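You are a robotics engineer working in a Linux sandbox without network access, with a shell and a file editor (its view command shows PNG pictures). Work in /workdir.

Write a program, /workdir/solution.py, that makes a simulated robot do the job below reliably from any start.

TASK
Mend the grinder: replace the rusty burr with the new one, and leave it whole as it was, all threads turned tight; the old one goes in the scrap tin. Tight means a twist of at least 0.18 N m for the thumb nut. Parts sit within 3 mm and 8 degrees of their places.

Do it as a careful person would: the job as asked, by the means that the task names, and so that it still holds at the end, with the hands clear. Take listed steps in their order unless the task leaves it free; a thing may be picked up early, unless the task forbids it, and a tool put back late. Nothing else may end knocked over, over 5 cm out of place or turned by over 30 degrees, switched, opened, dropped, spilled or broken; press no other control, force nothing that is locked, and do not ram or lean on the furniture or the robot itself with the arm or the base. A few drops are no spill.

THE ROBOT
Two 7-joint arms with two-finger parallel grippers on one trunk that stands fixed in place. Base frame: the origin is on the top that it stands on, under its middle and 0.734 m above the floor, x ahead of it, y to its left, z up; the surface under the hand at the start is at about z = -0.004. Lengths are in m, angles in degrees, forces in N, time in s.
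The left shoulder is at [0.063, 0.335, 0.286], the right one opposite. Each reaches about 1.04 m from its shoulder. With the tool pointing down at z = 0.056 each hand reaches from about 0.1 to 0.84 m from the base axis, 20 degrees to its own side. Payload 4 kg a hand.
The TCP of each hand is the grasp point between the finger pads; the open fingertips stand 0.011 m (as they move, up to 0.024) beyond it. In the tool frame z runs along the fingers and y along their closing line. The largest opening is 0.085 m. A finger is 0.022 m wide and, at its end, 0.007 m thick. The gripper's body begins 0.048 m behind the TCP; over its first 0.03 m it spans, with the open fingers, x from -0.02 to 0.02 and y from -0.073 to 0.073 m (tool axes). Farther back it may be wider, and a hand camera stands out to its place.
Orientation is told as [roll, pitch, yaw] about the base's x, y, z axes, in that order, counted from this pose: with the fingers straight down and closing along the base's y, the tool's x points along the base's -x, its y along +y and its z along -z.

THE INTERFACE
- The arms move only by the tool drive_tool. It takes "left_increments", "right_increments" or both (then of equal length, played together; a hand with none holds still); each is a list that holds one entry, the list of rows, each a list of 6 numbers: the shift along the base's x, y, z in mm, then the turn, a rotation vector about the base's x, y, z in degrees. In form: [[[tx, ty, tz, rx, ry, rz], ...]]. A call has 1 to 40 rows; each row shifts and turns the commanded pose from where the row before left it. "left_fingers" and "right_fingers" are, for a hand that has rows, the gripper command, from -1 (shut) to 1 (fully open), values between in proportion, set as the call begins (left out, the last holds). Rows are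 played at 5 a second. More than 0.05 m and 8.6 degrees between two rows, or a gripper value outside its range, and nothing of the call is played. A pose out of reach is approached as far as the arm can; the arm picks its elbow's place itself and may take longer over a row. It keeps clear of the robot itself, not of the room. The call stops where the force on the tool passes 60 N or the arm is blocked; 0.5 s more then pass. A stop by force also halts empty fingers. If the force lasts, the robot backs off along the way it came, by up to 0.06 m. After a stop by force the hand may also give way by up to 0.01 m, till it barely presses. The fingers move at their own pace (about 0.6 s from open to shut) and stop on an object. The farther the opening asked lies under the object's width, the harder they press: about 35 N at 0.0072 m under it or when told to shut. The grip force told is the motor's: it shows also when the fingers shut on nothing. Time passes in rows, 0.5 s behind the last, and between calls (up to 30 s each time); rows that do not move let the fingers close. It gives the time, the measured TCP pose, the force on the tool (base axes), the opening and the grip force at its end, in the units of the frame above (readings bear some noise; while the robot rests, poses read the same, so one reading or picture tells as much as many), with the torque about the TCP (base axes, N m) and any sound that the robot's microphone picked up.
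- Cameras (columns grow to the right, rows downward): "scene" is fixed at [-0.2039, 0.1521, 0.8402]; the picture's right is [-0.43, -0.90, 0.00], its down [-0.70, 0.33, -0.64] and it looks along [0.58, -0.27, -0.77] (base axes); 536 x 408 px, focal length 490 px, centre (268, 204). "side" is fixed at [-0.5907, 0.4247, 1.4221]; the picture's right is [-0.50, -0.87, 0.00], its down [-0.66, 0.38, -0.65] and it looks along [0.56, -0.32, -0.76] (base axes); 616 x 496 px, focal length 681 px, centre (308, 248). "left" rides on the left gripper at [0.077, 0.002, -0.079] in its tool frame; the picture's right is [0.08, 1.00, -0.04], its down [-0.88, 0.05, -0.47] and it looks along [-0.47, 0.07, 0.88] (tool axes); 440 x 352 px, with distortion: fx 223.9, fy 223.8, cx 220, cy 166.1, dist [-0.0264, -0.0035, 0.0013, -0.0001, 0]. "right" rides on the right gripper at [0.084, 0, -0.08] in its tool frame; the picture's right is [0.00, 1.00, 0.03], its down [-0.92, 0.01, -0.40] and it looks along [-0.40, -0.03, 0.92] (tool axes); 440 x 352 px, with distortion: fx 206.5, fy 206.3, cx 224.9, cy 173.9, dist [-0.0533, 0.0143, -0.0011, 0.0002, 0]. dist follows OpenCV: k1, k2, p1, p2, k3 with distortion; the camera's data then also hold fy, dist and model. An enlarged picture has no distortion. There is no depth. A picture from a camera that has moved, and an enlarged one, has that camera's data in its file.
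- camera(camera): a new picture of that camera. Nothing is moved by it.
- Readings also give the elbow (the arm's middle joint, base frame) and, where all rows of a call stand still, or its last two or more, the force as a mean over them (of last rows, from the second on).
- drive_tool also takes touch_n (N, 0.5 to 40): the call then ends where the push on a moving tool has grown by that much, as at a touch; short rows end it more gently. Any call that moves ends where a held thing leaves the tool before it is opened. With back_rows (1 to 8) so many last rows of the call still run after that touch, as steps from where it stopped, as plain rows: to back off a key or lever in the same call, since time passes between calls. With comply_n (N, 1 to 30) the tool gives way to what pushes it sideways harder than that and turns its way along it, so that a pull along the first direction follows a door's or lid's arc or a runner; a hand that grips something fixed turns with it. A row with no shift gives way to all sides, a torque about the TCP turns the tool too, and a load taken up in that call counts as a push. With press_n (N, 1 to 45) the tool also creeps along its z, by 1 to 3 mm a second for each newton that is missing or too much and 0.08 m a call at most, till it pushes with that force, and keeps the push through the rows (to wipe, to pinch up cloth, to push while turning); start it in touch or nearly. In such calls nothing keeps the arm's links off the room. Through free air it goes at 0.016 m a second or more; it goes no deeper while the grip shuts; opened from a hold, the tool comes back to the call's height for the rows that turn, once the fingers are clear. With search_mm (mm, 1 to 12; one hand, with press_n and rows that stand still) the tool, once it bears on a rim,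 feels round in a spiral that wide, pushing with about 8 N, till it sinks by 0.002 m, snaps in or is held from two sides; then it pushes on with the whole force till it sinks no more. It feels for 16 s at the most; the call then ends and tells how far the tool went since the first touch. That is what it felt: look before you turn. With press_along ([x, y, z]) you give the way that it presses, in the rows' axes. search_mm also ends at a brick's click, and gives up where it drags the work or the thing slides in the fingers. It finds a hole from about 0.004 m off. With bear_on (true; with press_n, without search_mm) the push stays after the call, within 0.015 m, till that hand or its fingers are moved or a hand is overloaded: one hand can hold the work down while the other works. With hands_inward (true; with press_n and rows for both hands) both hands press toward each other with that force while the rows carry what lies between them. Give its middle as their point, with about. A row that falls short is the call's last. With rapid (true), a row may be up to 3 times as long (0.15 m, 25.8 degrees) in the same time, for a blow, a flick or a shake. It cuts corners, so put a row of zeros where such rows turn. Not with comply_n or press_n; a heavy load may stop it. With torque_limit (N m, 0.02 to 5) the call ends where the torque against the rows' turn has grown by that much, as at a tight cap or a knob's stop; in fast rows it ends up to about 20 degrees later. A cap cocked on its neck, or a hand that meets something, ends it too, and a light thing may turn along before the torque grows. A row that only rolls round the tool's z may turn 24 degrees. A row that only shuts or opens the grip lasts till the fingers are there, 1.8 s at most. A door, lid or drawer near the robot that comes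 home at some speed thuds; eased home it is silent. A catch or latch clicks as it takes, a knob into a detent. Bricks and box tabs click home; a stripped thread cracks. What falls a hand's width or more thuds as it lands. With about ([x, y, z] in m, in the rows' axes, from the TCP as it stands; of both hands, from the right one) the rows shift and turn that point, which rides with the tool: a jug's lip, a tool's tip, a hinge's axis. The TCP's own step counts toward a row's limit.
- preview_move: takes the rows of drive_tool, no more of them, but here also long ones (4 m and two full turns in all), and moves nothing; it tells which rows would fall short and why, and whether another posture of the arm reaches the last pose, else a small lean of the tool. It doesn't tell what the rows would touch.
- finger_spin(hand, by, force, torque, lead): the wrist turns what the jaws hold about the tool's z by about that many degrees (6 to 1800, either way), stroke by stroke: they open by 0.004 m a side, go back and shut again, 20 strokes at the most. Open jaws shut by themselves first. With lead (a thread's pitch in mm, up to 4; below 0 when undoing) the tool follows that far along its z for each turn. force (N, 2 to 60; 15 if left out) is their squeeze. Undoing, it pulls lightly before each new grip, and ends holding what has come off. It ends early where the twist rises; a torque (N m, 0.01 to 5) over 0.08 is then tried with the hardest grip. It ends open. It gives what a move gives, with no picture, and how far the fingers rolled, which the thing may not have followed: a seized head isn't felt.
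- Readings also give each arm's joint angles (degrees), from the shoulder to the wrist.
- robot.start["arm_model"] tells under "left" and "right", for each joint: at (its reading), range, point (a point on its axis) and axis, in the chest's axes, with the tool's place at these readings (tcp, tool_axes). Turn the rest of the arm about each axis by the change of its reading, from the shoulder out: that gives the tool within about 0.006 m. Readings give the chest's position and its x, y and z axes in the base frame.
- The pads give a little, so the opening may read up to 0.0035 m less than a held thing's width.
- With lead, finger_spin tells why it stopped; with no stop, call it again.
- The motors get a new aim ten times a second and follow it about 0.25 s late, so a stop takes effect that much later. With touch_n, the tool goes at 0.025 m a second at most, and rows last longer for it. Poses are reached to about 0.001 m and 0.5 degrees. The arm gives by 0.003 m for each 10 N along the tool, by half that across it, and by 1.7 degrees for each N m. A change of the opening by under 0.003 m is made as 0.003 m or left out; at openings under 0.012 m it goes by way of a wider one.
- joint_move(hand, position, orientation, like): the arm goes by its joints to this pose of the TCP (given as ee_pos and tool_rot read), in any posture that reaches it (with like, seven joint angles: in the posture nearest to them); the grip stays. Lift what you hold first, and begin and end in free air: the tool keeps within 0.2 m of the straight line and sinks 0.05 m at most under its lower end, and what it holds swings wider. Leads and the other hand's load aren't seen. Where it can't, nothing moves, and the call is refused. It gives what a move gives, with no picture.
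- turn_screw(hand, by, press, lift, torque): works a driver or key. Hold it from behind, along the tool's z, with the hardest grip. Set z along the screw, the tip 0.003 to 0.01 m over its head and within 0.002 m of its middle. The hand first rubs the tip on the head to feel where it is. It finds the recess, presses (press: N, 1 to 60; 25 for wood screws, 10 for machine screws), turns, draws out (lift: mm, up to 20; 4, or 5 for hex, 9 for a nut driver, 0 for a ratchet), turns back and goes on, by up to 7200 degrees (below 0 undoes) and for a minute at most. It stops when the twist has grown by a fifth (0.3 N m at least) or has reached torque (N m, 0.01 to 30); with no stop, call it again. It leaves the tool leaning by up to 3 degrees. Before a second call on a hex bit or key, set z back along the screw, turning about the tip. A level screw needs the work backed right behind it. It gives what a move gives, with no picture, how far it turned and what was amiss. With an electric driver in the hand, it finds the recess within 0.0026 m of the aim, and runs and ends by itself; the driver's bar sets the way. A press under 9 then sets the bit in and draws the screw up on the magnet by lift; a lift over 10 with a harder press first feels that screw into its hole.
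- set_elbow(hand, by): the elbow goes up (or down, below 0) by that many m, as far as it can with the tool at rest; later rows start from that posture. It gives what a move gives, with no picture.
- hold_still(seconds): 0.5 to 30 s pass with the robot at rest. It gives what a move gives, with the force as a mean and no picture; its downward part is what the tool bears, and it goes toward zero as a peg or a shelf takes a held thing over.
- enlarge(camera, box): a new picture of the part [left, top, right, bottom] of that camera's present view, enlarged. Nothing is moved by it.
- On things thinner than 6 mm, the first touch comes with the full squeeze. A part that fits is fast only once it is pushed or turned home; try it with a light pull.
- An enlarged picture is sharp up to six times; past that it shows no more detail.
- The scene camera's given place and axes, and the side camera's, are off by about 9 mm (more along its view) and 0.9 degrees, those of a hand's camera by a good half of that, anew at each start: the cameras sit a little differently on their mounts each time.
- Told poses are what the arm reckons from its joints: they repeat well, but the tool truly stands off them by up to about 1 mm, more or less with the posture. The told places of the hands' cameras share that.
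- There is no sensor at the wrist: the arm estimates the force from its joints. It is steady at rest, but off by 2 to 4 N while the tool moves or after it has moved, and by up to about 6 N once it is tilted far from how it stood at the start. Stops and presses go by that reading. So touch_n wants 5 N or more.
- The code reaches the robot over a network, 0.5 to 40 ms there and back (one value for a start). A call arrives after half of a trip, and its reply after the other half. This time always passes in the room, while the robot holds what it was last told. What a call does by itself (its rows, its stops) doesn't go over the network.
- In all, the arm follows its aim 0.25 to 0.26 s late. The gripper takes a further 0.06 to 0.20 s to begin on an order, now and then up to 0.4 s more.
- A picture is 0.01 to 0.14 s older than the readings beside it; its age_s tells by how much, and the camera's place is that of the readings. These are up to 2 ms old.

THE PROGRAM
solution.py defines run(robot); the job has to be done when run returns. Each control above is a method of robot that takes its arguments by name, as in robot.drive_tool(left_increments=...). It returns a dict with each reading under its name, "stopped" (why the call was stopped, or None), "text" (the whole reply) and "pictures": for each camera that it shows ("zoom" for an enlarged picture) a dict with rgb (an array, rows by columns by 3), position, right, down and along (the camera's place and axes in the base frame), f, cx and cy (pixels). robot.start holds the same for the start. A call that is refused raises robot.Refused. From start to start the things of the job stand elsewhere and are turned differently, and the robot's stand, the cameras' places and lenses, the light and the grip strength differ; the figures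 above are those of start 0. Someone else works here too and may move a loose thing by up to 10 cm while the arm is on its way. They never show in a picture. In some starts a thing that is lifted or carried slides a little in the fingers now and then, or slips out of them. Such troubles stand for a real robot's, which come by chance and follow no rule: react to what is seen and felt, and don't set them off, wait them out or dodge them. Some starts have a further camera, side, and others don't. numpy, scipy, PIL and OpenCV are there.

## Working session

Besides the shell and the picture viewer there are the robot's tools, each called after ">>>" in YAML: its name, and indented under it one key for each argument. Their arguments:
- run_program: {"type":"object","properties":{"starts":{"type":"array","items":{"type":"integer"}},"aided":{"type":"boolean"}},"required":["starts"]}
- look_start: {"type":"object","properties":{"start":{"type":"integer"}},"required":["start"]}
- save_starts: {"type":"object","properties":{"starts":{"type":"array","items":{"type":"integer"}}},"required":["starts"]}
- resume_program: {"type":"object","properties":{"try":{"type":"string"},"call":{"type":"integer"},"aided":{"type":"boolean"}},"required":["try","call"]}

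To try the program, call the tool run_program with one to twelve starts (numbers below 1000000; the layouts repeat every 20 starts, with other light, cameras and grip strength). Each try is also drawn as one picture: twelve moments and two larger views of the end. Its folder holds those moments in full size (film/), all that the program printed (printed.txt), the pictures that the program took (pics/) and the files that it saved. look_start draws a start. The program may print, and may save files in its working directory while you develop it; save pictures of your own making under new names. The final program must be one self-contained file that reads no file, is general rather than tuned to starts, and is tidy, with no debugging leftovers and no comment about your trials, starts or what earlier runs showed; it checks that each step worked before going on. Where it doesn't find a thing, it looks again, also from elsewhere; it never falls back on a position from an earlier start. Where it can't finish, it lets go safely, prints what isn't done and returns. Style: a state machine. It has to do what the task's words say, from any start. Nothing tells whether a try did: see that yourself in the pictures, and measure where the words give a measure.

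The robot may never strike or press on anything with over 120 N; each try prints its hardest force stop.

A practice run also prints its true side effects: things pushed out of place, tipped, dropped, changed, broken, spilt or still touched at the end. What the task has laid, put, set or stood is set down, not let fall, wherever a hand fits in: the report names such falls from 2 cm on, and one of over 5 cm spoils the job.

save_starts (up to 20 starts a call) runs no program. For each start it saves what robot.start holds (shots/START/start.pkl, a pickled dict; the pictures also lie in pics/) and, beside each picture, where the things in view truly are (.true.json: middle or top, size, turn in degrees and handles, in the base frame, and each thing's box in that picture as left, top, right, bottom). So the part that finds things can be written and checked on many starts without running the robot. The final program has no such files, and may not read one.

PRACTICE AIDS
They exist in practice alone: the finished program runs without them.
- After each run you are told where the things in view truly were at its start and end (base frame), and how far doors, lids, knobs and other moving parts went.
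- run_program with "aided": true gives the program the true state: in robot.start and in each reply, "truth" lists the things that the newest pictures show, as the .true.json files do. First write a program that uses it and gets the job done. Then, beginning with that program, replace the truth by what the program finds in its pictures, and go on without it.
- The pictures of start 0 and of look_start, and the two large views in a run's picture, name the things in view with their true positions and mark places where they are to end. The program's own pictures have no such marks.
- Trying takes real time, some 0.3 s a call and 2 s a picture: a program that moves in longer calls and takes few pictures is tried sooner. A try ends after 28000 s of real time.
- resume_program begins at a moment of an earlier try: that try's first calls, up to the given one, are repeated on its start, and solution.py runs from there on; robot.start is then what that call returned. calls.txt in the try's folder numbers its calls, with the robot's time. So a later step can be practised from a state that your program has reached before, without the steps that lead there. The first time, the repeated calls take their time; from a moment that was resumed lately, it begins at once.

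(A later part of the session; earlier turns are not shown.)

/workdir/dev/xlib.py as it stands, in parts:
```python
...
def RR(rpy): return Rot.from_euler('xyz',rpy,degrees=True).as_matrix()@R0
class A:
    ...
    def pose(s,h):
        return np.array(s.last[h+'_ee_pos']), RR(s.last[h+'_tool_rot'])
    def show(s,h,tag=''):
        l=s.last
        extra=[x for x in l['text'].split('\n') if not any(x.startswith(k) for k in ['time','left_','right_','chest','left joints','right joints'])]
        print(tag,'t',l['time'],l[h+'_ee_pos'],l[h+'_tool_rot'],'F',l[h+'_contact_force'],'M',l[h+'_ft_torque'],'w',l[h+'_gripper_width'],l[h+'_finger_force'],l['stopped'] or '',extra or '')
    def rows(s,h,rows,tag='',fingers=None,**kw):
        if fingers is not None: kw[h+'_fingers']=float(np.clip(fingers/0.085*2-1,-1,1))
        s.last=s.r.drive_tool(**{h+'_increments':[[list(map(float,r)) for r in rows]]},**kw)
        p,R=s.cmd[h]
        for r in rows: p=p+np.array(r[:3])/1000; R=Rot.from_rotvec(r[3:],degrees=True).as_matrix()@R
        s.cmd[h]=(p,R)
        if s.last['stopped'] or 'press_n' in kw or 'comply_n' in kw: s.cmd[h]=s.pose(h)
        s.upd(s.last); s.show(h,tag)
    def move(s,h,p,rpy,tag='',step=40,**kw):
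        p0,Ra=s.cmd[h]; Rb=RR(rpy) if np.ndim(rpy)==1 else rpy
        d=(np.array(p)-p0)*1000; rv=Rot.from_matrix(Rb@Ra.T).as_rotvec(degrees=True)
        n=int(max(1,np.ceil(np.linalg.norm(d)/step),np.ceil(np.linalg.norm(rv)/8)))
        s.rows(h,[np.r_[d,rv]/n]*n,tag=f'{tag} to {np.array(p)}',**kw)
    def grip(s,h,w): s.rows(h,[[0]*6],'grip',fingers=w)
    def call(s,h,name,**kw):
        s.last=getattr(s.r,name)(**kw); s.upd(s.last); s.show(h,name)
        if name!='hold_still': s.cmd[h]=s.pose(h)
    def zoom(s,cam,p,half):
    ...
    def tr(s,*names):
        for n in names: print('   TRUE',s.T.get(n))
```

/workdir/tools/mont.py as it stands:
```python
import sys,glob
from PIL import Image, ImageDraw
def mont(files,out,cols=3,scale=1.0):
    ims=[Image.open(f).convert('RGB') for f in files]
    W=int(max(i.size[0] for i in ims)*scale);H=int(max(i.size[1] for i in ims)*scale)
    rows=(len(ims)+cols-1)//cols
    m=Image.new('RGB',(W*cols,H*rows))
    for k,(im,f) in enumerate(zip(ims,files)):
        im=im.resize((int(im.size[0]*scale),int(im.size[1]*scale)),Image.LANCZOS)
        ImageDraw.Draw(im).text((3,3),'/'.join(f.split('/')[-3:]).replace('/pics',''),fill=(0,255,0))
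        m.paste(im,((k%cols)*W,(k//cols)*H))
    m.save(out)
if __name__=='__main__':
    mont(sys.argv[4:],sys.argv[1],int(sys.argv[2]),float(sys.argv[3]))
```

```bash
cd /workdir && head -3 runs/009_start0/printed.txt | cut -c1-400; sed -i "s/if s.last\['stopped'\] or 'press_n'/if s.last['stopped'] or 'out of reach' in s.last['text'] or 'press_n'/; s/l\['stopped'\] or '',extra or ''/extra or ''/" dev/xlib.py; cat > solution.py <<'EOF'
import sys; sys.path.insert(0,'/workdir/dev')
from xlib import *
def run(robot):
    a=A(robot); h='left'
    g=np.array([0.2012,-0.0142,0]); Z=np.array([0,0,1.]); tz=-0.004
    a.move(h,[0.24,-0.19,0.16],[0,15,-90])
    a.move(h,[0.24,-0.17,0.3],[0,0,-90])
    b=np.array([0.248,0.098,0])
    R=RR([0,30,35]); o=-R[:,2]*0.016
    a.call(h,'joint_move',hand=h,position=list(b+Z*0.3+o),orientation=[0,30,35]); print(a.last['left_joint angles'])
    a.move(h,b+Z*0.09+o,R); print(a.last['left_joint angles'])
    a.zoom('left',b+Z*.02,0.03)
    a.move(h,b+Z*0.032+o,R,step=10)
    a.zoom('left',b+Z*.02,0.03)
    a.grip(h,0)
    a.move(h,b+Z*0.24+o,R); a.tr('burr')
    a.move(h,g+Z*0.24+o,R); print(a.last['left_joint angles'])
    a.move(h,g+Z*0.222+o,R)
    a.zoom('left',g+Z*.21,0.03); a.tr('burr')
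    a.move(h,g+Z*0.11+o,R,step=3,touch_n=6)
    a.zoom('left',a.pose(h)[0]-o-Z*.01,0.03); a.tr('burr','grinder base')
    if a.pose(h)[0][2]>0.132:
        a.rows(h,[[0]*6]*2,'search',press_n=8,search_mm=4,press_along=[0,0,-1])
        a.zoom('left',a.pose(h)[0]-o-Z*.01,0.03); a.tr('burr','grinder base')
    a.call(h,'hold_still',seconds=0.5)
EOF
```

```text
 to [ 0.24 -0.19  0.16] t 344.3 [0.2396, -0.1898, 0.1607] [0.4, 14.6, -90.0] F [1.2, -0.1, -0.1] M [0.19, 0.17, 0.14] w 0.0352 0.0  
 to [ 0.24 -0.17  0.3 ] t 345.6 [0.24, -0.1704, 0.3008] [0.2, -0.3, -90.0] F [-0.6, 0.1, -1.5] M [0.11, -0.03, -0.05] w 0.0352 0.0  
{'stopped': None, 'text': 'left hand would fall short: row 2 (row 2: joint 6, 7 at its end (1 is at the shoulder); short by 0.001 m and 132.0 degrees; another posture of the arm reaches the last pose)', 'left hand would fall short': 'row 2 (row 2: joint 6, 7 at its end (1 is at the shoulder); short by 0.001 m and 132.0 degrees; another posture of the arm reaches the last pose)', 'truth': [{'name':
```

>>> resume_program:
  try: "runs/008_start0"
  call: 139
  aided: true

```text
start 0: the program ran to its end; ended at 368 s after 16 calls; force stops 0; side effects: ml burr is still touched; picture: runs/010_start0/film.png
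truly, at the start (base frame, m): grinder base middle [0.201, -0.014, 0.088], turned -57.0 degrees; burr middle [0.248, 0.098, 0.015], turned -84.0 degrees; brass hopper middle [0.201, -0.014, 0.118], turned -57.0 degrees; grinder crank middle [0.223, -0.048, 0.173], turned -57.0 degrees; thumb nut middle [0.201, -0.014, 0.178], turned -57.0 degrees; rusty burr middle [0.201, -0.014, 0.098], turned -57.0 degrees; scrap top [0.273, -0.336, 0.0], turned -83.0 degrees; grinder leaflet middle [0.467, -0.178, 0.129], turned -80.0 degrees; scrap tin middle [0.273, -0.336, 0.008], turned -83.0 degrees
truly, at the end (base frame, m): grinder base middle [0.201, -0.014, 0.088], turned -57.0 degrees; burr middle [0.201, -0.014, 0.098], turned -84.0 degrees; brass hopper middle [0.38, 0.249, 0.035], turned -57.0 degrees; grinder crank middle [0.33, 0.09, 0.011], turned -90.0 degrees; thumb nut middle [0.301, 0.179, 0.005], turned -78.0 degrees; rusty burr middle [0.222, -0.109, 0.015], turned -57.0 degrees; scrap top [0.273, -0.336, 0.0], turned -83.0 degrees; grinder leaflet middle [0.467, -0.178, 0.129], turned -80.0 degrees; scrap tin middle [0.273, -0.336, 0.008], turned -83.0 degrees
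 to [ 0.24 -0.19  0.16] t 344.3 [0.2396, -0.1898, 0.1607] [0.4, 14.6, -90.0] F [1.2, -0.1, -0.1] M [0.19, 0.17, 0.14] w 0.0352 0.0 
 to [ 0.24 -0.17  0.3 ] t 345.6 [0.24, -0.1704, 0.3008] [0.2, -0.3, -90.0] F [-0.6, 0.1, -1.5] M [0.11, -0.03, -0.05] w 0.0352 0.0 
joint_move t 350.0 [0.2549, 0.1023, 0.3139] [-0.1, 29.9, 34.8] F [-1.7, 0.5, -1.0] M [0.28, -0.11, -0.02] w 0.0352 0.1 
[-26.3, 17.4, -63.1, 102.9, -13.0, 79.0, 111.8]
 to [0.2546 0.1026 0.1039] t 351.9 [0.2532, 0.1025, 0.1038] [0.1, 30.1, 35.2] F [0.0, 2.0, -1.5] M [-0.06, 0.04, 0.09] w 0.0352 0.2 
[-10.6, 40.1, -48.5, 122.5, 1.6, 40.5, 110.1]
 to [0.2546 0.1026 0.0459] t 353.7 [0.2536, 0.1023, 0.0455] [0.1, 30.0, 35.3] F [0.0, 1.6, 0.2] M [-0.03, 0.1, 0.12] w 0.0352 0.0 
grip t 354.9 [0.2536, 0.1023, 0.0456] [0.1, 30.0, 35.2] F [0.0, 1.6, 0.1] M [-0.04, 0.11, 0.12] w 0.0168 34.9 
 to [0.2546 0.1026 0.2539] t 356.6 [0.2542, 0.1026, 0.2536] [0.1, 30.0, 35.2] F [0.3, 1.6, -3.4] M [-0.09, 0.11, -0.01] w 0.0168 33.8 
   TRUE {'name': 'burr', 'centre': [0.248, 0.099, 0.223], 'size': [0.035, 0.035, 0.038], 'yaw': -84.0, 'tilt': 0, 'foot_top_z': [0.204, 0.242]}
 to [ 0.2078 -0.0096  0.2539] t 358.1 [0.2068, -0.01, 0.254] [0.0, 30.0, 35.2] F [-0.3, 2.8, -2.4] M [-0.22, 0.08, 0.1] w 0.0168 35.3 
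[-0.2, 25.2, -58.5, 106.8, -10.2, 59.4, 94.4]
 to [ 0.2078 -0.0096  0.2359] t 358.8 [0.2068, -0.0094, 0.2354] [0.1, 30.0, 35.2] F [0.2, 1.9, -0.9] M [-0.08, 0.1, 0.1] w 0.0168 34.1 
   TRUE {'name': 'burr', 'centre': [0.201, -0.014, 0.205], 'size': [0.035, 0.035, 0.038], 'yaw': -84.0, 'tilt': 0, 'foot_top_z': [0.186, 0.224]}
 to [ 0.2078 -0.0096  0.1239] t 367.2 [0.2072, -0.0102, 0.1287] [0.1, 30.0, 35.2] F [2.2, 0.5, 1.6] M [0.15, 0.25, -0.16] w 0.0168 35.1 ["stopped in row 38 (left hand): the force on the tool changed by as much as was asked; the commanded pose now lies on the row's line, as far along as the tool got"]
   TRUE {'name': 'burr', 'centre': [0.201, -0.015, 0.098], 'size': [0.035, 0.035, 0.038], 'yaw': -84.0, 'tilt': 0, 'foot_top_z': [0.079, 0.117]}
   TRUE {'name': 'grinder base', 'centre': [0.201, -0.014, 0.088], 'size': [0.127, 0.127, 0.184], 'yaw': -57.0, 'tilt': 0, 'foot_top_z': [-0.004, 0.181]}
hold_still t 368.3 [0.2075, -0.0098, 0.1286] [0.0, 30.0, 35.2] F [1.1, -1.8, 1.6] M [0.13, 0.16, -0.21] w 0.0168 34.5
```

```bash
cd /workdir && tail -1 runs/010_start0/calls.txt; cat > solution.py <<'EOF'
import sys; sys.path.insert(0,'/workdir/dev')
from xlib import *
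def run(robot):
    a=A(robot); h='left'
    g=np.array([0.2012,-0.0143,0]); Z=np.array([0,0,1.]); tz=-0.004
    R=RR([0,30,35]); o=-R[:,2]*0.016
    a.grip(h,0.033)
    a.move(h,g+Z*0.3+o,R)
    ph=np.array([0.3795,0.2493,0]); V=[0,0,-57]
    a.move(h,ph+Z*0.3,V)
    a.move(h,ph+Z*0.11,V)
    a.move(h,ph+Z*0.084,V,step=8)
    a.grip(h,0)
    a.move(h,ph+Z*0.29,V); a.move(h,[0.22,0.18,0.29],V); a.move(h,g+Z*0.29,V)
    a.move(h,g+Z*0.25,V,step=10)
    a.move(h,g+Z*0.16,V,step=3,touch_n=8); a.tr('brass hopper','grinder base')
    if a.pose(h)[0][2]>0.169:
        a.rows(h,[[0]*6]*2,'search',press_n=8,search_mm=4); a.tr('brass hopper','grinder base')
    a.grip(h,0.035)
    a.move(h,g+Z*0.24,V)
    pc=np.array([0.3301,0.1298,0]); W=[0,0,-90]
    a.move(h,pc+Z*0.24,W);a.move(h,pc+Z*0.05,W);a.move(h,pc+Z*0.023,W,step=8); a.grip(h,0)
    a.move(h,pc+Z*0.23,W); a.move(h,g+Z*0.23,V); a.move(h,g+Z*0.212,V); a.tr('grinder crank')
    a.move(h,g+Z*0.18,V,step=2,touch_n=6); a.tr('grinder crank')
    a.zoom('left',g+Z*.17,0.03)
    if a.pose(h)[0][2]>0.187:
        a.rows(h,[[0]*6]*2,'search',press_n=8,search_mm=3); a.tr('grinder crank','grinder base')
    a.grip(h,0.04)
    a.move(h,g+Z*0.24,V)
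    pn=np.array([0.3005,0.1795,0])
    a.move(h,pn+Z*0.24,V);a.move(h,pn+Z*0.05,V);a.move(h,pn+Z*0.024,V,step=8); a.grip(h,0.02)
    a.move(h,pn+Z*0.23,V); a.move(h,g+Z*0.23,V); a.move(h,g+Z*0.214,V); a.tr('thumb nut')
    a.move(h,g+Z*0.19,V,step=1,touch_n=5); a.tr('thumb nut')
    a.zoom('left',g+Z*.18,0.03)
    a.call(h,'hold_still',seconds=0.5); print(a.last['left_joint angles'])
EOF
```

```text
155 368.3 s hold_still
```

>>> resume_program:
  try: "runs/010_start0"
  call: 155
  aided: true

```text
start 0: the program ran to its end; ended at 438 s after 37 calls; force stops 0; side effects: ml nut is still touched; picture: runs/011_start0/film.png
truly, at the start (base frame, m): grinder base middle [0.201, -0.014, 0.088], turned -57.0 degrees; burr middle [0.248, 0.098, 0.015], turned -84.0 degrees; brass hopper middle [0.201, -0.014, 0.118], turned -57.0 degrees; grinder crank middle [0.223, -0.048, 0.173], turned -57.0 degrees; thumb nut middle [0.201, -0.014, 0.178], turned -57.0 degrees; rusty burr middle [0.201, -0.014, 0.098], turned -57.0 degrees; scrap top [0.273, -0.336, 0.0], turned -83.0 degrees; grinder leaflet middle [0.467, -0.178, 0.129], turned -80.0 degrees; scrap tin middle [0.273, -0.336, 0.008], turned -83.0 degrees
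truly, at the end (base frame, m): grinder base middle [0.201, -0.014, 0.088], turned -57.0 degrees; burr middle [0.201, -0.014, 0.098], turned -84.0 degrees; brass hopper middle [0.201, -0.015, 0.118], turned -65.0 degrees; grinder crank middle [0.223, -0.048, 0.171], turned -57.0 degrees; thumb nut middle [0.201, -0.014, 0.184], turned -75.0 degrees; rusty burr middle [0.222, -0.109, 0.015], turned -57.0 degrees; scrap top [0.273, -0.336, 0.0], turned -83.0 degrees; grinder leaflet middle [0.467, -0.178, 0.129], turned -80.0 degrees; scrap tin middle [0.273, -0.336, 0.008], turned -83.0 degrees
57.7] F [-1.6, -1.2, -0.9] M [0.03, -0.02, -0.03] w 0.0195 35.1 ['the left tool went since the first touch: [0.0006, 0.0003, 0.0002]', 'stopped in row 2 (left hand): it sank and bears again, or is held from two sides; the commanded pose is now the measured one']
   TRUE {'name': 'grinder crank', 'centre': [0.223, -0.047, 0.173], 'size': [0.099, 0.022, 0.03], 'yaw': -57.0, 'tilt': 1, 'foot_top_z': [0.157, 0.188]}
   TRUE {'name': 'grinder base', 'centre': [0.201, -0.014, 0.088], 'size': [0.127, 0.127, 0.184], 'yaw': -57.0, 'tilt': 0, 'foot_top_z': [-0.004, 0.181]}
grip t 420.9 [0.2026, -0.0121, 0.1843] [-0.6, 0.2, -57.7] F [-0.6, 0.0, -0.8] M [0.24, -0.1, 0.03] w 0.0405 0.1 
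 to [ 0.2012 -0.0143  0.24  ] t 421.9 [0.2017, -0.0141, 0.2404] [0.0, -0.1, -56.8] F [1.1, 0.6, -1.7] M [0.1, 0.21, 0.05] w 0.0405 0.1 
 to [0.3005 0.1795 0.24  ] t 424.4 [0.3021, 0.179, 0.2399] [0.1, 0.0, -56.8] F [-1.2, 0.3, -0.2] M [0.21, -0.25, 0.04] w 0.0405 0.0 
 to [0.3005 0.1795 0.05  ] t 426.0 [0.3014, 0.1782, 0.0502] [0.1, 0.0, -56.9] F [0.2, 1.9, -0.4] M [-0.08, 0.0, 0.08] w 0.0405 0.0 
 to [0.3005 0.1795 0.024 ] t 428.1 [0.302, 0.1795, 0.0245] [0.2, -0.1, -56.8] F [0.3, -0.6, 0.7] M [0.29, 0.05, -0.04] w 0.0405 0.0 
grip t 429.5 [0.3021, 0.1796, 0.0243] [0.1, -0.1, -56.8] F [0.5, -0.5, 0.8] M [0.32, 0.06, -0.03] w 0.024 20.0 
 to [0.3005 0.1795 0.23  ] t 431.2 [0.3008, 0.1798, 0.2303] [0.1, -0.1, -56.8] F [1.6, 1.8, -1.5] M [-0.08, 0.28, -0.02] w 0.024 20.9 
 to [ 0.2012 -0.0143  0.23  ] t 433.0 [0.2016, -0.0141, 0.2299] [0.3, -0.1, -56.8] F [0.6, 3.2, -1.1] M [-0.14, 0.12, -0.07] w 0.024 20.4 
 to [ 0.2012 -0.0143  0.214 ] t 433.7 [0.2014, -0.0143, 0.2142] [0.1, -0.1, -56.8] F [0.4, 2.4, 0.7] M [0.02, 0.07, 0.06] w 0.024 20.4 
   TRUE {'name': 'thumb nut', 'centre': [0.201, -0.014, 0.195], 'size': [0.025, 0.025, 0.018], 'yaw': -77.0, 'tilt': 1, 'foot_top_z': [0.186, 0.204]}
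 to [ 0.2012 -0.0143  0.19  ] t 437.1 [0.2016, -0.0144, 0.203] [0.1, -0.1, -56.8] F [0.4, 0.7, 1.1] M [0.1, 0.09, 0.09] w 0.024 19.8 ["stopped in row 15 (left hand): the force on the tool changed by as much as was asked; the commanded pose now lies on the row's line, as far along as the tool got"]
   TRUE {'name': 'thumb nut', 'centre': [0.201, -0.014, 0.184], 'size': [0.025, 0.025, 0.018], 'yaw': -75.0, 'tilt': 0, 'foot_top_z': [0.175, 0.193]}
hold_still t 438.2 [0.2016, -0.0144, 0.203] [0.0, -0.1, -56.8] F [0.6, 1.0, 1.0] M [0.09, 0.09, 0.07] w 0.024 20.4 
[17.0, 42.4, -83.5, 107.5, 44.7, 72.8, 122.4]
```

```bash
cd /workdir && sed -n 9,32p runs/011_start0/printed.txt | cut -c1-330; tail -1 runs/011_start0/calls.txt; cat > solution.py <<'EOF'
import sys; sys.path.insert(0,'/workdir/dev')
from xlib import *
def run(robot):
    a=A(robot); h='left'
    g=np.array([0.2012,-0.0143,0]); Z=np.array([0,0,1.]); tz=-0.004
    for k in range(5):
        t=time.time()
        a.call(h,'finger_spin',hand=h,by=1800,force=15,lead=1.0,torque=0.25); print(time.time()-t, a.last['left_joint angles'])
        txt=a.last['text']; st=a.last['stopped']
        a.zoom('left',g+Z*.18,0.03); a.tr('thumb nut','grinder base')
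        if st: break
    print(txt, {k:v for k,v in a.last.items() if k not in ('text','truth') and not k.startswith(('left_','right_'))})
    a.call(h,'hold_still',seconds=0.5); print(a.last['left_joint angles'])
EOF
```

```text
 to [ 0.2012 -0.0143  0.29  ] t 382.8 [0.2004, -0.0145, 0.2891] [0.1, 0.0, -56.8] F [1.2, 1.4, -2.2] M [0.13, 0.15, -0.06] w 0.0187 35.0 
 to [ 0.2012 -0.0143  0.25  ] t 384.2 [0.1998, -0.014, 0.2496] [0.1, 0.0, -56.9] F [2.0, 0.8, -1.6] M [0.19, 0.36, 0.04] w 0.0187 35.2 
 to [ 0.2012 -0.0143  0.16  ] t 390.5 [0.2008, -0.0137, 0.1691] [0.1, 0.0, -56.9] F [1.7, 0.6, -1.3] M [0.14, 0.12, 0.03] w 0.0187 34.8 ["stopped in row 29 (left hand): the force on the tool changed by as much as was asked; the commanded pose now lies on the row's line, as far along as the tool got"]
   TRUE {'name': 'brass hopper', 'centre': [0.201, -0.015, 0.119], 'size': [0.085, 0.085, 0.078], 'yaw': -63.0, 'tilt': 0, 'foot_top_z': [0.079, 0.158]}
   TRUE {'name': 'grinder base', 'centre': [0.201, -0.014, 0.088], 'size': [0.127, 0.127, 0.184], 'yaw': -57.0, 'tilt': 0, 'foot_top_z': [-0.004, 0.181]}
search t 397.0 [0.2008, -0.0129, 0.17] [-0.1, -1.5, -56.6] F [3.1, -1.6, -3.0] M [0.08, 0.09, -0.04] w 0.0187 35.1 ['the left tool went since the first touch: [-0.0004, 0.0011, 0.0011]', 'stopped in row 2 (left hand): it sank and bears again, or is held from two sides; the commanded pose is now the measured one']
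   TRUE {'name': 'brass hopper', 'centre': [0.201, -0.014, 0.12], 'size': [0.085, 0.085, 0.078], 'yaw': -65.0, 'tilt': 0, 'foot_top_z': [0.08, 0.159]}
   TRUE {'name': 'grinder base', 'centre': [0.201, -0.014, 0.088], 'size': [0.127, 0.127, 0.184], 'yaw': -57.0, 'tilt': 0, 'foot_top_z': [-0.004, 0.181]}
grip t 398.1 [0.1995, -0.0112, 0.1701] [0.0, -1.5, -56.6] F [1.3, 0.3, -0.8] M [0.33, 0.17, 0.0] w 0.0352 0.1 
 to [ 0.2012 -0.0143  0.24  ] t 399.1 [0.1998, -0.0119, 0.2397] [0.0, 0.2, -57.1] F [1.1, 0.9, -1.8] M [0.02, 0.19, -0.09] w 0.0352 0.1 
 to [0.3301 0.1298 0.24  ] t 400.6 [0.3287, 0.1323, 0.2398] [0.0, -0.2, -90.1] F [-0.7, -0.4, -1.5] M [0.34, -0.05, -0.16] w 0.0352 0.1 
 to [0.3301 0.1298 0.05  ] t 402.3 [0.3291, 0.1316, 0.0491] [0.2, 0.3, -90.0] F [0.8, 0.8, 0.6] M [0.03, 0.14, -0.01] w 0.0352 0.0 
 to [0.3301 0.1298 0.023 ] t 403.6 [0.3288, 0.1315, 0.0229] [0.2, 0.3, -89.9] F [-0.6, 0.9, 0.4] M [0.16, -0.1, 0.06] w 0.0352 0.0 
grip t 404.8 [0.3287, 0.1315, 0.0229] [0.2, 0.3, -89.9] F [-0.7, 1.1, 0.1] M [0.15, -0.08, 0.08] w 0.0195 35.1 
 to [0.3301 0.1298 0.23  ] t 406.7 [0.3285, 0.1318, 0.2303] [0.1, 0.3, -89.9] F [1.2, 1.0, -2.1] M [0.09, 0.13, 0.01] w 0.0195 34.4 
 to [ 0.2012 -0.0143  0.23  ] t 408.4 [0.1996, -0.0129, 0.2297] [0.2, 0.3, -57.0] F [1.0, 1.7, -1.2] M [0.07, 0.23, 0.01] w 0.0195 34.2 
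 to [ 0.2012 -0.0143  0.212 ] t 409.1 [0.1999, -0.0123, 0.2114] [0.2, 0.3, -57.0] F [0.0, -0.1, -0.7] M [0.28, -0.01, 0.0] w 0.0195 34.5 
   TRUE {'name': 'grinder crank', 'centre': [0.222, -0.047, 0.2], 'size': [0.099, 0.022, 0.03], 'yaw': -56.0, 'tilt': 0, 'foot_top_z': [0.184, 0.215]}
 to [ 0.2012 -0.0143  0.18  ] t 412.1 [0.2007, -0.0129, 0.1924] [0.3, 0.3, -57.0] F [0.3, -0.3, -1.9] M [0.21, 0.06, -0.14] w 0.0195 34.7 ["stopped in row 12 (left hand): the force on the tool changed by as much as was asked; the commanded pose now lies on the row's line, as far along as the tool got"]
   TRUE {'name': 'grinder crank', 'centre': [0.223, -0.047, 0.181], 'size': [0.099, 0.022, 0.03], 'yaw': -56.0, 'tilt': 0, 'foot_top_z': [0.165, 0.196]}
search t 420.0 [0.2012, -0.0127, 0.1843] [-0.6, 0.2, -57.7] F [-1.6, -1.2, -0.9] M [0.03, -0.02, -0.03] w 0.0195 35.1 ['the left tool went since the first touch: [0.0006, 0.0003, 0.0002]', 'stopped in row 2 (left hand): it sank and bears again, or is held from two sides; the commanded pose is now the measured one']
   TRUE {'name': 'grinder crank', 'centre': [0.223, -0.047, 0.173], 'size': [0.099, 0.022, 0.03], 'yaw': -57.0, 'tilt': 1, 'foot_top_z': [0.157, 0.188]}
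   TRUE {'name': 'grinder base', 'centre': [0.201, -0.014, 0.088], 'size': [0.127, 0.127, 0.184], 'yaw': -57.0, 'tilt': 0, 'foot_top_z': [-0.004, 0.181]}
grip t 420.9 [0.2026, -0.0121, 0.1843] [-0.6, 0.2, -57.7] F [-0.6, 0.0, -0.8] M [0.24, -0.1, 0.03] w 0.0405 0.1 
192 438.2 s hold_still
```

>>> resume_program:
  try: "runs/011_start0"
  call: 192
  aided: true

```text
start 0: the program ran to its end; ended at 460 s after 4 calls; force stops 0; side effects: ml base is still touched; picture: runs/012_start0/film.png
truly, at the start (base frame, m): grinder base middle [0.201, -0.014, 0.088], turned -57.0 degrees; burr middle [0.248, 0.098, 0.015], turned -84.0 degrees; brass hopper middle [0.201, -0.014, 0.118], turned -57.0 degrees; grinder crank middle [0.223, -0.048, 0.173], turned -57.0 degrees; thumb nut middle [0.201, -0.014, 0.178], turned -57.0 degrees; rusty burr middle [0.201, -0.014, 0.098], turned -57.0 degrees; scrap top [0.273, -0.336, 0.0], turned -83.0 degrees; grinder leaflet middle [0.467, -0.178, 0.129], turned -80.0 degrees; scrap tin middle [0.273, -0.336, 0.008], turned -83.0 degrees
truly, at the end (base frame, m): grinder base middle [0.201, -0.014, 0.088], turned -57.0 degrees; burr middle [0.201, -0.015, 0.098], turned -84.0 degrees; brass hopper middle [0.201, -0.014, 0.118], turned -59.0 degrees; grinder crank middle [0.223, -0.048, 0.171], turned -58.0 degrees; thumb nut middle [0.198, 0.004, 0.12], turned 25.0 degrees; rusty burr middle [0.222, -0.109, 0.015], turned -57.0 degrees; scrap top [0.273, -0.336, 0.0], turned -83.0 degrees; grinder leaflet middle [0.467, -0.178, 0.129], turned -80.0 degrees; scrap tin middle [0.273, -0.336, 0.008], turned -83.0 degrees
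finger_spin t 459.4 [0.2024, -0.0163, 0.2045] [1.3, -0.2, 63.0] F [0.6, 0.3, -1.5] M [0.16, 0.2, 0.01] w 0.0 26.3 ['fingers rolled: 60.0', 'strokes: 1', 'stopped: the grip shut on nothing']
25.63860011100769 [30.8, 24.0, -49.2, 106.2, 19.8, 60.2, 29.1]
   TRUE {'name': 'thumb nut', 'centre': [0.198, 0.004, 0.12], 'size': [0.025, 0.025, 0.018], 'yaw': 26.0, 'tilt': 101, 'foot_top_z': [0.102, 0.139]}
   TRUE {'name': 'grinder base', 'centre': [0.201, -0.014, 0.088], 'size': [0.127, 0.127, 0.184], 'yaw': -57.0, 'tilt': 0, 'foot_top_z': [-0.004, 0.181]}
time: 459.4
left_ee_pos: [0.2024, -0.0163, 0.2045]
left_tool_rot: [1.3, -0.2, 63.0]
left_contact_force: [0.6, 0.3, -1.5]
left_mean force: [0.69, 0.32, -0.8]
left_ft_torque: [0.16, 0.2, 0.01]
left_gripper_width: 0.0
left_finger_force: 26.3
left_joint angles: [30.8, 24.0, -49.2, 106.2, 19.8, 60.2, 29.1]
left_elbow: [0.207, 0.2509, 0.6717]
right_ee_pos: [0.4549, -0.2983, 0.3557]
right_tool_rot: [0.0, -0.1, 0.0]
right_contact_force: [-0.5, 0.4, -0.6]
right_mean force: [-0.51, 0.4, -0.52]
right_ft_torque: [-0.07, -0.1, -0.04]
right_gripper_width: 0.0853
right_finger_force: 0.1
right_joint angles: [-44.8, 33.8, -87.1, 83.1, 33.9, 94.1, 141.1]
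right_elbow: [0.214, -0.4991, 0.6391]
chest position: [0.0001, -0.0001, 0.2858]
chest axes: [[1.0, 0.0, 0.0], [0.0, 1.0, 0.0], [0.0, 0.0, 1.0]]
fingers rolled: 60.0
strokes: 1
stopped: the grip shut on nothing {'stopped': 'the grip shut on nothing', 'time': 459.4, 'chest position': [0.0001, -0.0001, 0.2858], 'chest axes': [[1.0, 0.0, 0.0], [0.0, 1.0, 0.0], [0.0, 0.0, 1.0]], 'fingers rolled': 60.0, 'strokes': 1, 'pictures': {}}
hold_still t 460.5 [0.2024, -0.0163, 0.2045] [1.3, -0.2, 63.0] F [0.8, 0.3, -1.6] M [0.16, 0.23, 0.01] w 0.0 26.2 
[30.8, 24.0, -49.2, 106.2, 19.8, 60.2, 29.1]
```

```bash
cd /workdir && ls runs/012_start0/film runs/012_start0/pics runs/011_start0/pics; python3 tools/mont.py pics/a.png 4 0.9 $(ls runs/011_start0/pics/*zoom.png runs/012_start0/pics/*zoom.png runs/008_start0/pics/*zoom.png runs/010_start0/pics/*zoom.png)
```

```text
runs/011_start0/pics:
207_left.json
207_left.png
208_zoom.json
208_zoom.png
221_zoom.json
221_zoom.png

runs/012_start0/film:
00_367s.png
01_367s.png
02_391s.png
03_391s.png
04_413s.png
05_413s.png
06_435s.png
07_435s.png
08_459s.png
09_459s.png
10_460s.png
11_460s.png

runs/012_start0/pics:
227_left.json
227_left.png
228_zoom.json
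228_zoom.png
```

View /workdir/runs/012_start0/film.png

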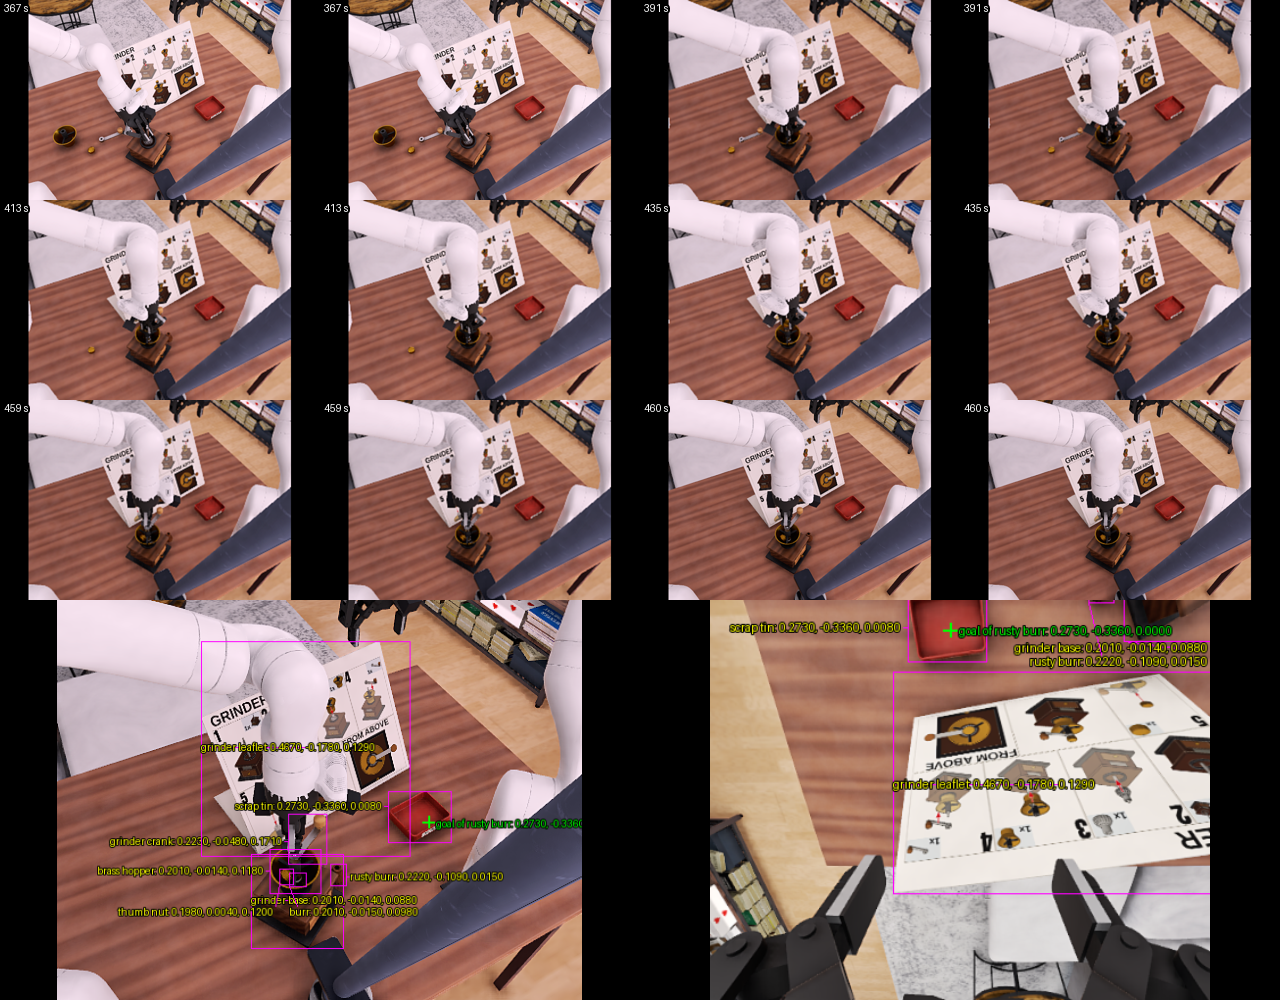

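View /workdir/pics/a.png

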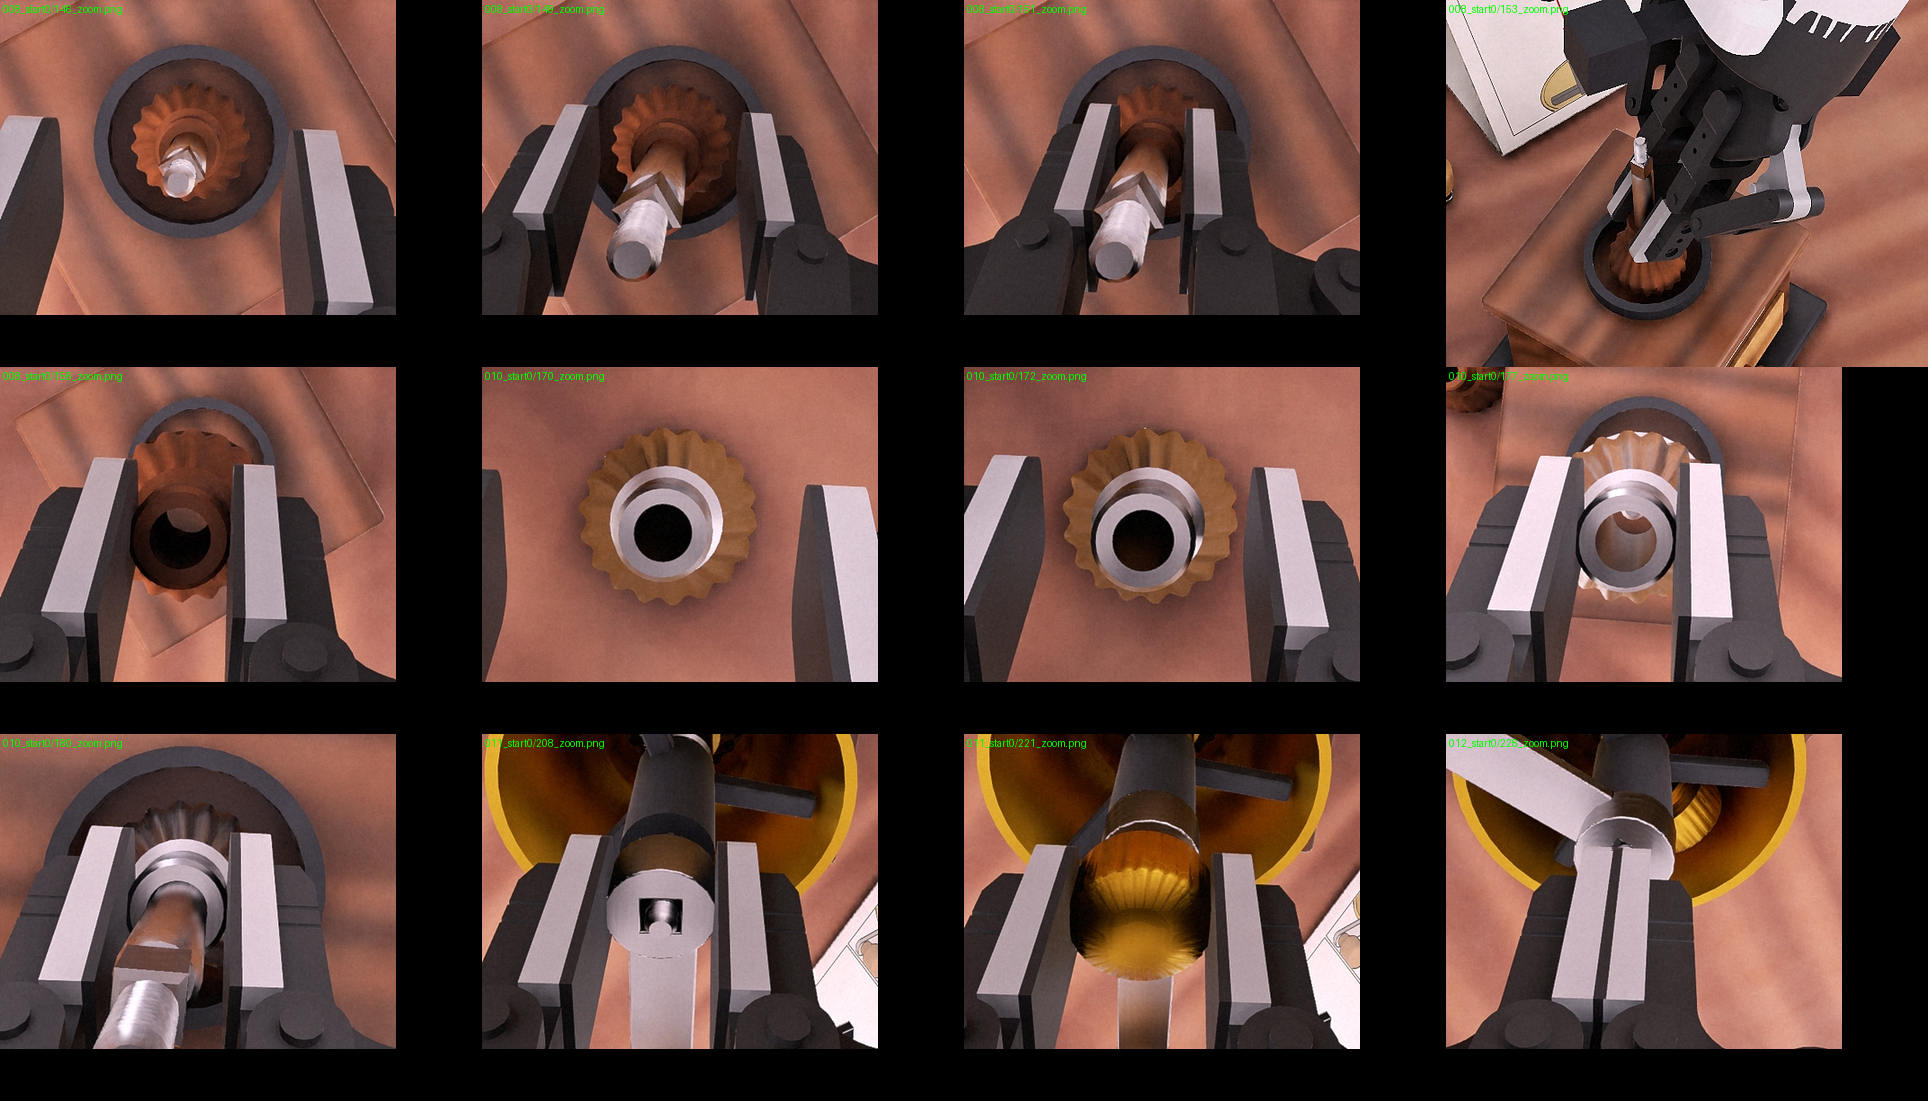

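```bash
cd /workdir && cat > solution.py <<'EOF'
import sys; sys.path.insert(0,'/workdir/dev')
from xlib import *
def run(robot):
    a=A(robot); h='left'
    g=np.array([0.2012,-0.0143,0]); Z=np.array([0,0,1.]); tz=-0.004
    def roll(deg,dz=0,step=20,**kw):
        n=int(np.ceil(abs(deg)/step)); zt=-a.cmd[h][1][:,2]
        t=time.time()
        a.rows(h,[np.r_[0,0,dz/n,zt*deg/n]]*n,f'roll {deg}',**kw); print('    ',a.last['left_joint angles'],round(time.time()-t,1))
    def still(): a.rows(h,[[0]*6]*2,'still')
    def T(): a.zoom('left',g+Z*.18,0.03); a.tr('thumb nut')
    roll(280); T()
    a.rows(h,[[0,0,-1.5,0,0,0]],'press')
    roll(-280); T()
    a.rows(h,[[0,0,1.5,0,0,0]]*2,'pull'); T()
    a.rows(h,[[0,0,-2.3,0,0,0]],'back')
    for k in range(9):
        a.grip(h,0.034)
        roll(280)
        a.rows(h,[[0,0,-0.75,0,0,0]],'down')
        a.grip(h,0.02)
        roll(-280,torque_limit=0.15); T()
        if a.last['stopped']: break
    a.tr('grinder base')
    a.call(h,'hold_still',seconds=0.5); print(a.last['left_joint angles'])
EOF
```

```text
(no output)
```

>>> resume_program:
  try: "runs/011_start0"
  call: 192
  aided: true

```text
start 0: the program ran to its end; ended at 543 s after 64 calls; force stops 0; side effects: none; picture: runs/013_start0/film.png
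truly, at the start (base frame, m): grinder base middle [0.201, -0.014, 0.088], turned -57.0 degrees; burr middle [0.248, 0.098, 0.015], turned -84.0 degrees; brass hopper middle [0.201, -0.014, 0.118], turned -57.0 degrees; grinder crank middle [0.223, -0.048, 0.173], turned -57.0 degrees; thumb nut middle [0.201, -0.014, 0.178], turned -57.0 degrees; rusty burr middle [0.201, -0.014, 0.098], turned -57.0 degrees; scrap top [0.273, -0.336, 0.0], turned -83.0 degrees; grinder leaflet middle [0.467, -0.178, 0.129], turned -80.0 degrees; scrap tin middle [0.273, -0.336, 0.008], turned -83.0 degrees
truly, at the end (base frame, m): grinder base middle [0.201, -0.014, 0.088], turned -57.0 degrees; burr middle [0.201, -0.014, 0.098], turned -84.0 degrees; brass hopper middle [0.201, -0.015, 0.118], turned -58.0 degrees; grinder crank middle [0.223, -0.048, 0.171], turned -57.0 degrees; thumb nut middle [0.043, -0.273, 0.008], turned 73.0 degrees; rusty burr middle [0.222, -0.109, 0.015], turned -57.0 degrees; scrap top [0.273, -0.336, 0.0], turned -83.0 degrees; grinder leaflet middle [0.467, -0.178, 0.129], turned -80.0 degrees; scrap tin middle [0.273, -0.336, 0.008], turned -83.0 degrees
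0.0157, 0.1986] [-0.5, -0.2, -136.7] F [-0.3, 1.1, -1.0] M [0.02, 0.07, 0.18] w 0.02 0.1 
roll -280 t 523.1 [0.2024, -0.0159, 0.1992] [-0.4, 0.5, -56.5] F [2.5, 0.7, -0.3] M [0.12, 0.36, 0.13] w 0.02 0.1 
     [20.0, 63.4, -103.9, 107.1, 59.9, 94.0, 105.0] 2.6
   TRUE {'name': 'thumb nut', 'centre': [0.043, -0.273, 0.008], 'size': [0.025, 0.025, 0.018], 'yaw': 73.0, 'tilt': 90, 'foot_top_z': [-0.007, 0.023]}
grip t 524.0 [0.2023, -0.0159, 0.1989] [-0.3, 0.5, -56.5] F [2.5, 0.9, -0.6] M [0.04, 0.37, 0.17] w 0.034 0.2 
roll 280 t 528.1 [0.202, -0.0167, 0.1991] [-0.3, 0.2, -136.7] F [-0.5, 0.2, 0.2] M [0.22, 0.02, 0.07] w 0.034 0.0 
     [122.3, 42.9, 90.9, 110.3, -44.3, 76.1, -61.0] 2.6
down t 528.8 [0.2024, -0.0166, 0.1986] [-0.4, 0.1, -136.8] F [0.1, -0.3, 0.2] M [0.38, -0.02, 0.06] w 0.034 0.1 
grip t 529.8 [0.2021, -0.0149, 0.1984] [-0.4, 0.1, -136.8] F [-0.3, -0.8, 0.6] M [0.3, -0.1, 0.06] w 0.02 0.0 
roll -280 t 533.8 [0.2022, -0.0161, 0.1978] [-0.4, 0.3, -56.9] F [2.2, 0.6, 0.2] M [0.15, 0.32, 0.06] w 0.02 0.0 
     [19.9, 63.5, -104.0, 107.4, 60.1, 93.9, 105.1] 2.6
   TRUE {'name': 'thumb nut', 'centre': [0.043, -0.273, 0.008], 'size': [0.025, 0.025, 0.018], 'yaw': 73.0, 'tilt': 90, 'foot_top_z': [-0.007, 0.023]}
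grip t 534.9 [0.2019, -0.016, 0.1978] [-0.3, 0.4, -56.8] F [2.3, 0.4, -0.1] M [0.17, 0.31, 0.05] w 0.034 0.2 
roll 280 t 538.9 [0.202, -0.016, 0.1987] [-0.3, 0.0, -136.7] F [0.2, -0.3, -0.6] M [0.25, 0.0, 0.04] w 0.034 0.0 
     [122.3, 42.7, 90.9, 110.6, -44.4, 75.9, -60.7] 2.7
down t 539.6 [0.2024, -0.016, 0.1974] [-0.5, -0.2, -136.6] F [0.1, 0.3, -0.4] M [0.15, 0.04, -0.06] w 0.034 0.1 
grip t 540.5 [0.2024, -0.0159, 0.1974] [-0.5, -0.1, -136.6] F [0.2, 0.1, -0.4] M [0.17, 0.06, -0.07] w 0.02 0.1 
roll -280 t 541.7 [0.2024, -0.0154, 0.1963] [-0.8, -0.5, -166.5] F [1.1, 1.3, -1.9] M [0.03, 0.13, 0.16] w 0.02 0.1 ['stopped in row 3 (left hand): the torque grew by the amount asked; the commanded pose is now the measured one']
     [115.7, 28.1, 69.0, 110.2, -29.5, 63.3, -48.0] 0.9
   TRUE {'name': 'thumb nut', 'centre': [0.043, -0.273, 0.008], 'size': [0.025, 0.025, 0.018], 'yaw': 73.0, 'tilt': 90, 'foot_top_z': [-0.007, 0.023]}
   TRUE {'name': 'grinder base', 'centre': [0.201, -0.014, 0.088], 'size': [0.127, 0.127, 0.184], 'yaw': -57.0, 'tilt': 0, 'foot_top_z': [-0.004, 0.181]}
hold_still t 542.7 [0.2024, -0.0152, 0.196] [-0.9, -0.4, -166.3] F [1.1, 1.2, -1.5] M [0.03, 0.14, 0.15] w 0.02 0.0 
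[115.7, 28.3, 69.1, 110.2, -29.6, 63.4, -48.1]
```

```bash
cd /workdir && head -22 runs/013_start0/printed.txt | cut -c1-200; python3 tools/mont.py pics/a.png 4 0.9 $(ls runs/013_start0/pics/*zoom.png | head -4)
```

```text
roll 280 t 439.1 [0.2021, -0.0162, 0.2057] [-0.3, 0.2, -136.8] F [0.3, 2.9, 3.1] M [0.12, 0.23, -0.02] w 0.024 20.2 
     [122.5, 39.5, 88.3, 109.7, -41.1, 74.1, -64.2] 6.2
   TRUE {'name': 'thumb nut', 'centre': [0.203, -0.016, 0.19], 'size': [0.025, 0.025, 0.018], 'yaw': -157.0, 'tilt': 1, 'foot_top_z': [0.18, 0.199]}
press t 439.9 [0.2024, -0.0161, 0.2057] [-0.2, 0.2, -136.9] F [0.0, 0.8, 2.7] M [0.04, 0.23, -0.04] w 0.024 20.0 
roll -280 t 444.1 [0.2029, -0.0163, 0.2049] [-0.2, 0.3, -56.8] F [0.9, 1.6, 0.6] M [0.04, 0.06, 0.12] w 0.024 19.9 
     [17.0, 49.8, -91.2, 106.5, 50.3, 80.3, 116.4] 7.7
   TRUE {'name': 'thumb nut', 'centre': [0.202, -0.016, 0.19], 'size': [0.025, 0.025, 0.018], 'yaw': -75.0, 'tilt': 2, 'foot_top_z': [0.18, 0.199]}
pull t 445.0 [0.2023, -0.016, 0.2072] [-0.3, 0.4, -56.6] F [0.9, 1.6, -1.0] M [-0.04, 0.08, 0.06] w 0.024 19.9 
   TRUE {'name': 'thumb nut', 'centre': [0.201, -0.016, 0.192], 'size': [0.025, 0.025, 0.018], 'yaw': -74.0, 'tilt': 2, 'foot_top_z': [0.183, 0.201]}
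back t 445.8 [0.2021, -0.016, 0.2048] [-0.3, 0.4, -56.6] F [1.1, 1.2, 0.2] M [0.19, 0.17, -0.05] w 0.024 19.7 
grip t 446.7 [0.2021, -0.016, 0.2048] [-0.3, 0.4, -56.6] F [1.0, 1.4, 0.5] M [0.17, 0.17, -0.04] w 0.034 0.1 ['heard: thud']
roll 280 t 450.8 [0.2019, -0.0159, 0.2049] [-0.4, 0.1, -136.3] F [0.2, 1.9, -0.3] M [-0.03, 0.11, 0.02] w 0.034 0.0 
     [122.6, 42.1, 91.2, 109.8, -43.4, 76.5, -61.9] 2.5
down t 451.6 [0.2024, -0.0155, 0.2039] [-0.4, 0.1, -136.5] F [-0.1, 1.2, -0.4] M [0.02, -0.02, 0.11] w 0.034 0.0 
grip t 452.5 [0.2023, -0.0155, 0.2039] [-0.4, 0.1, -136.5] F [-0.2, 1.2, -0.3] M [0.02, -0.03, 0.11] w 0.02 0.1 
roll -280 t 456.5 [0.2028, -0.0163, 0.2042] [-0.4, 0.4, -56.4] F [1.5, 0.5, -1.6] M [0.18, 0.33, 0.08] w 0.02 0.1 
     [19.8, 62.8, -104.2, 106.6, 59.4, 94.2, 105.3] 2.2
   TRUE {'name': 'thumb nut', 'centre': [0.043, -0.273, 0.008], 'size': [0.025, 0.025, 0.018], 'yaw': 73.0, 'tilt': 90, 'foot_top_z': [-0.007, 0.023]}
grip t 457.5 [0.2026, -0.0163, 0.2042] [-0.3, 0.4, -56.4] F [1.6, 0.6, -1.7] M [0.19, 0.34, 0.09] w 0.034 0.0 
roll 280 t 461.5 [0.2019, -0.0166, 0.2043] [-0.3, 0.2, -136.5] F [-0.1, 1.3, -0.9] M [-0.04, -0.06, 0.05] w 0.034 0.2 
     [122.7, 42.1, 91.1, 109.9, -43.4, 76.2, -61.9] 2.2
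down t 462.2 [0.2022, -0.0157, 0.2029] [-0.5, 0.0, -136.6] F [0.3, 1.2, 0.6] M [0.04, 0.1, 0.02] w 0.034 0.0 
```

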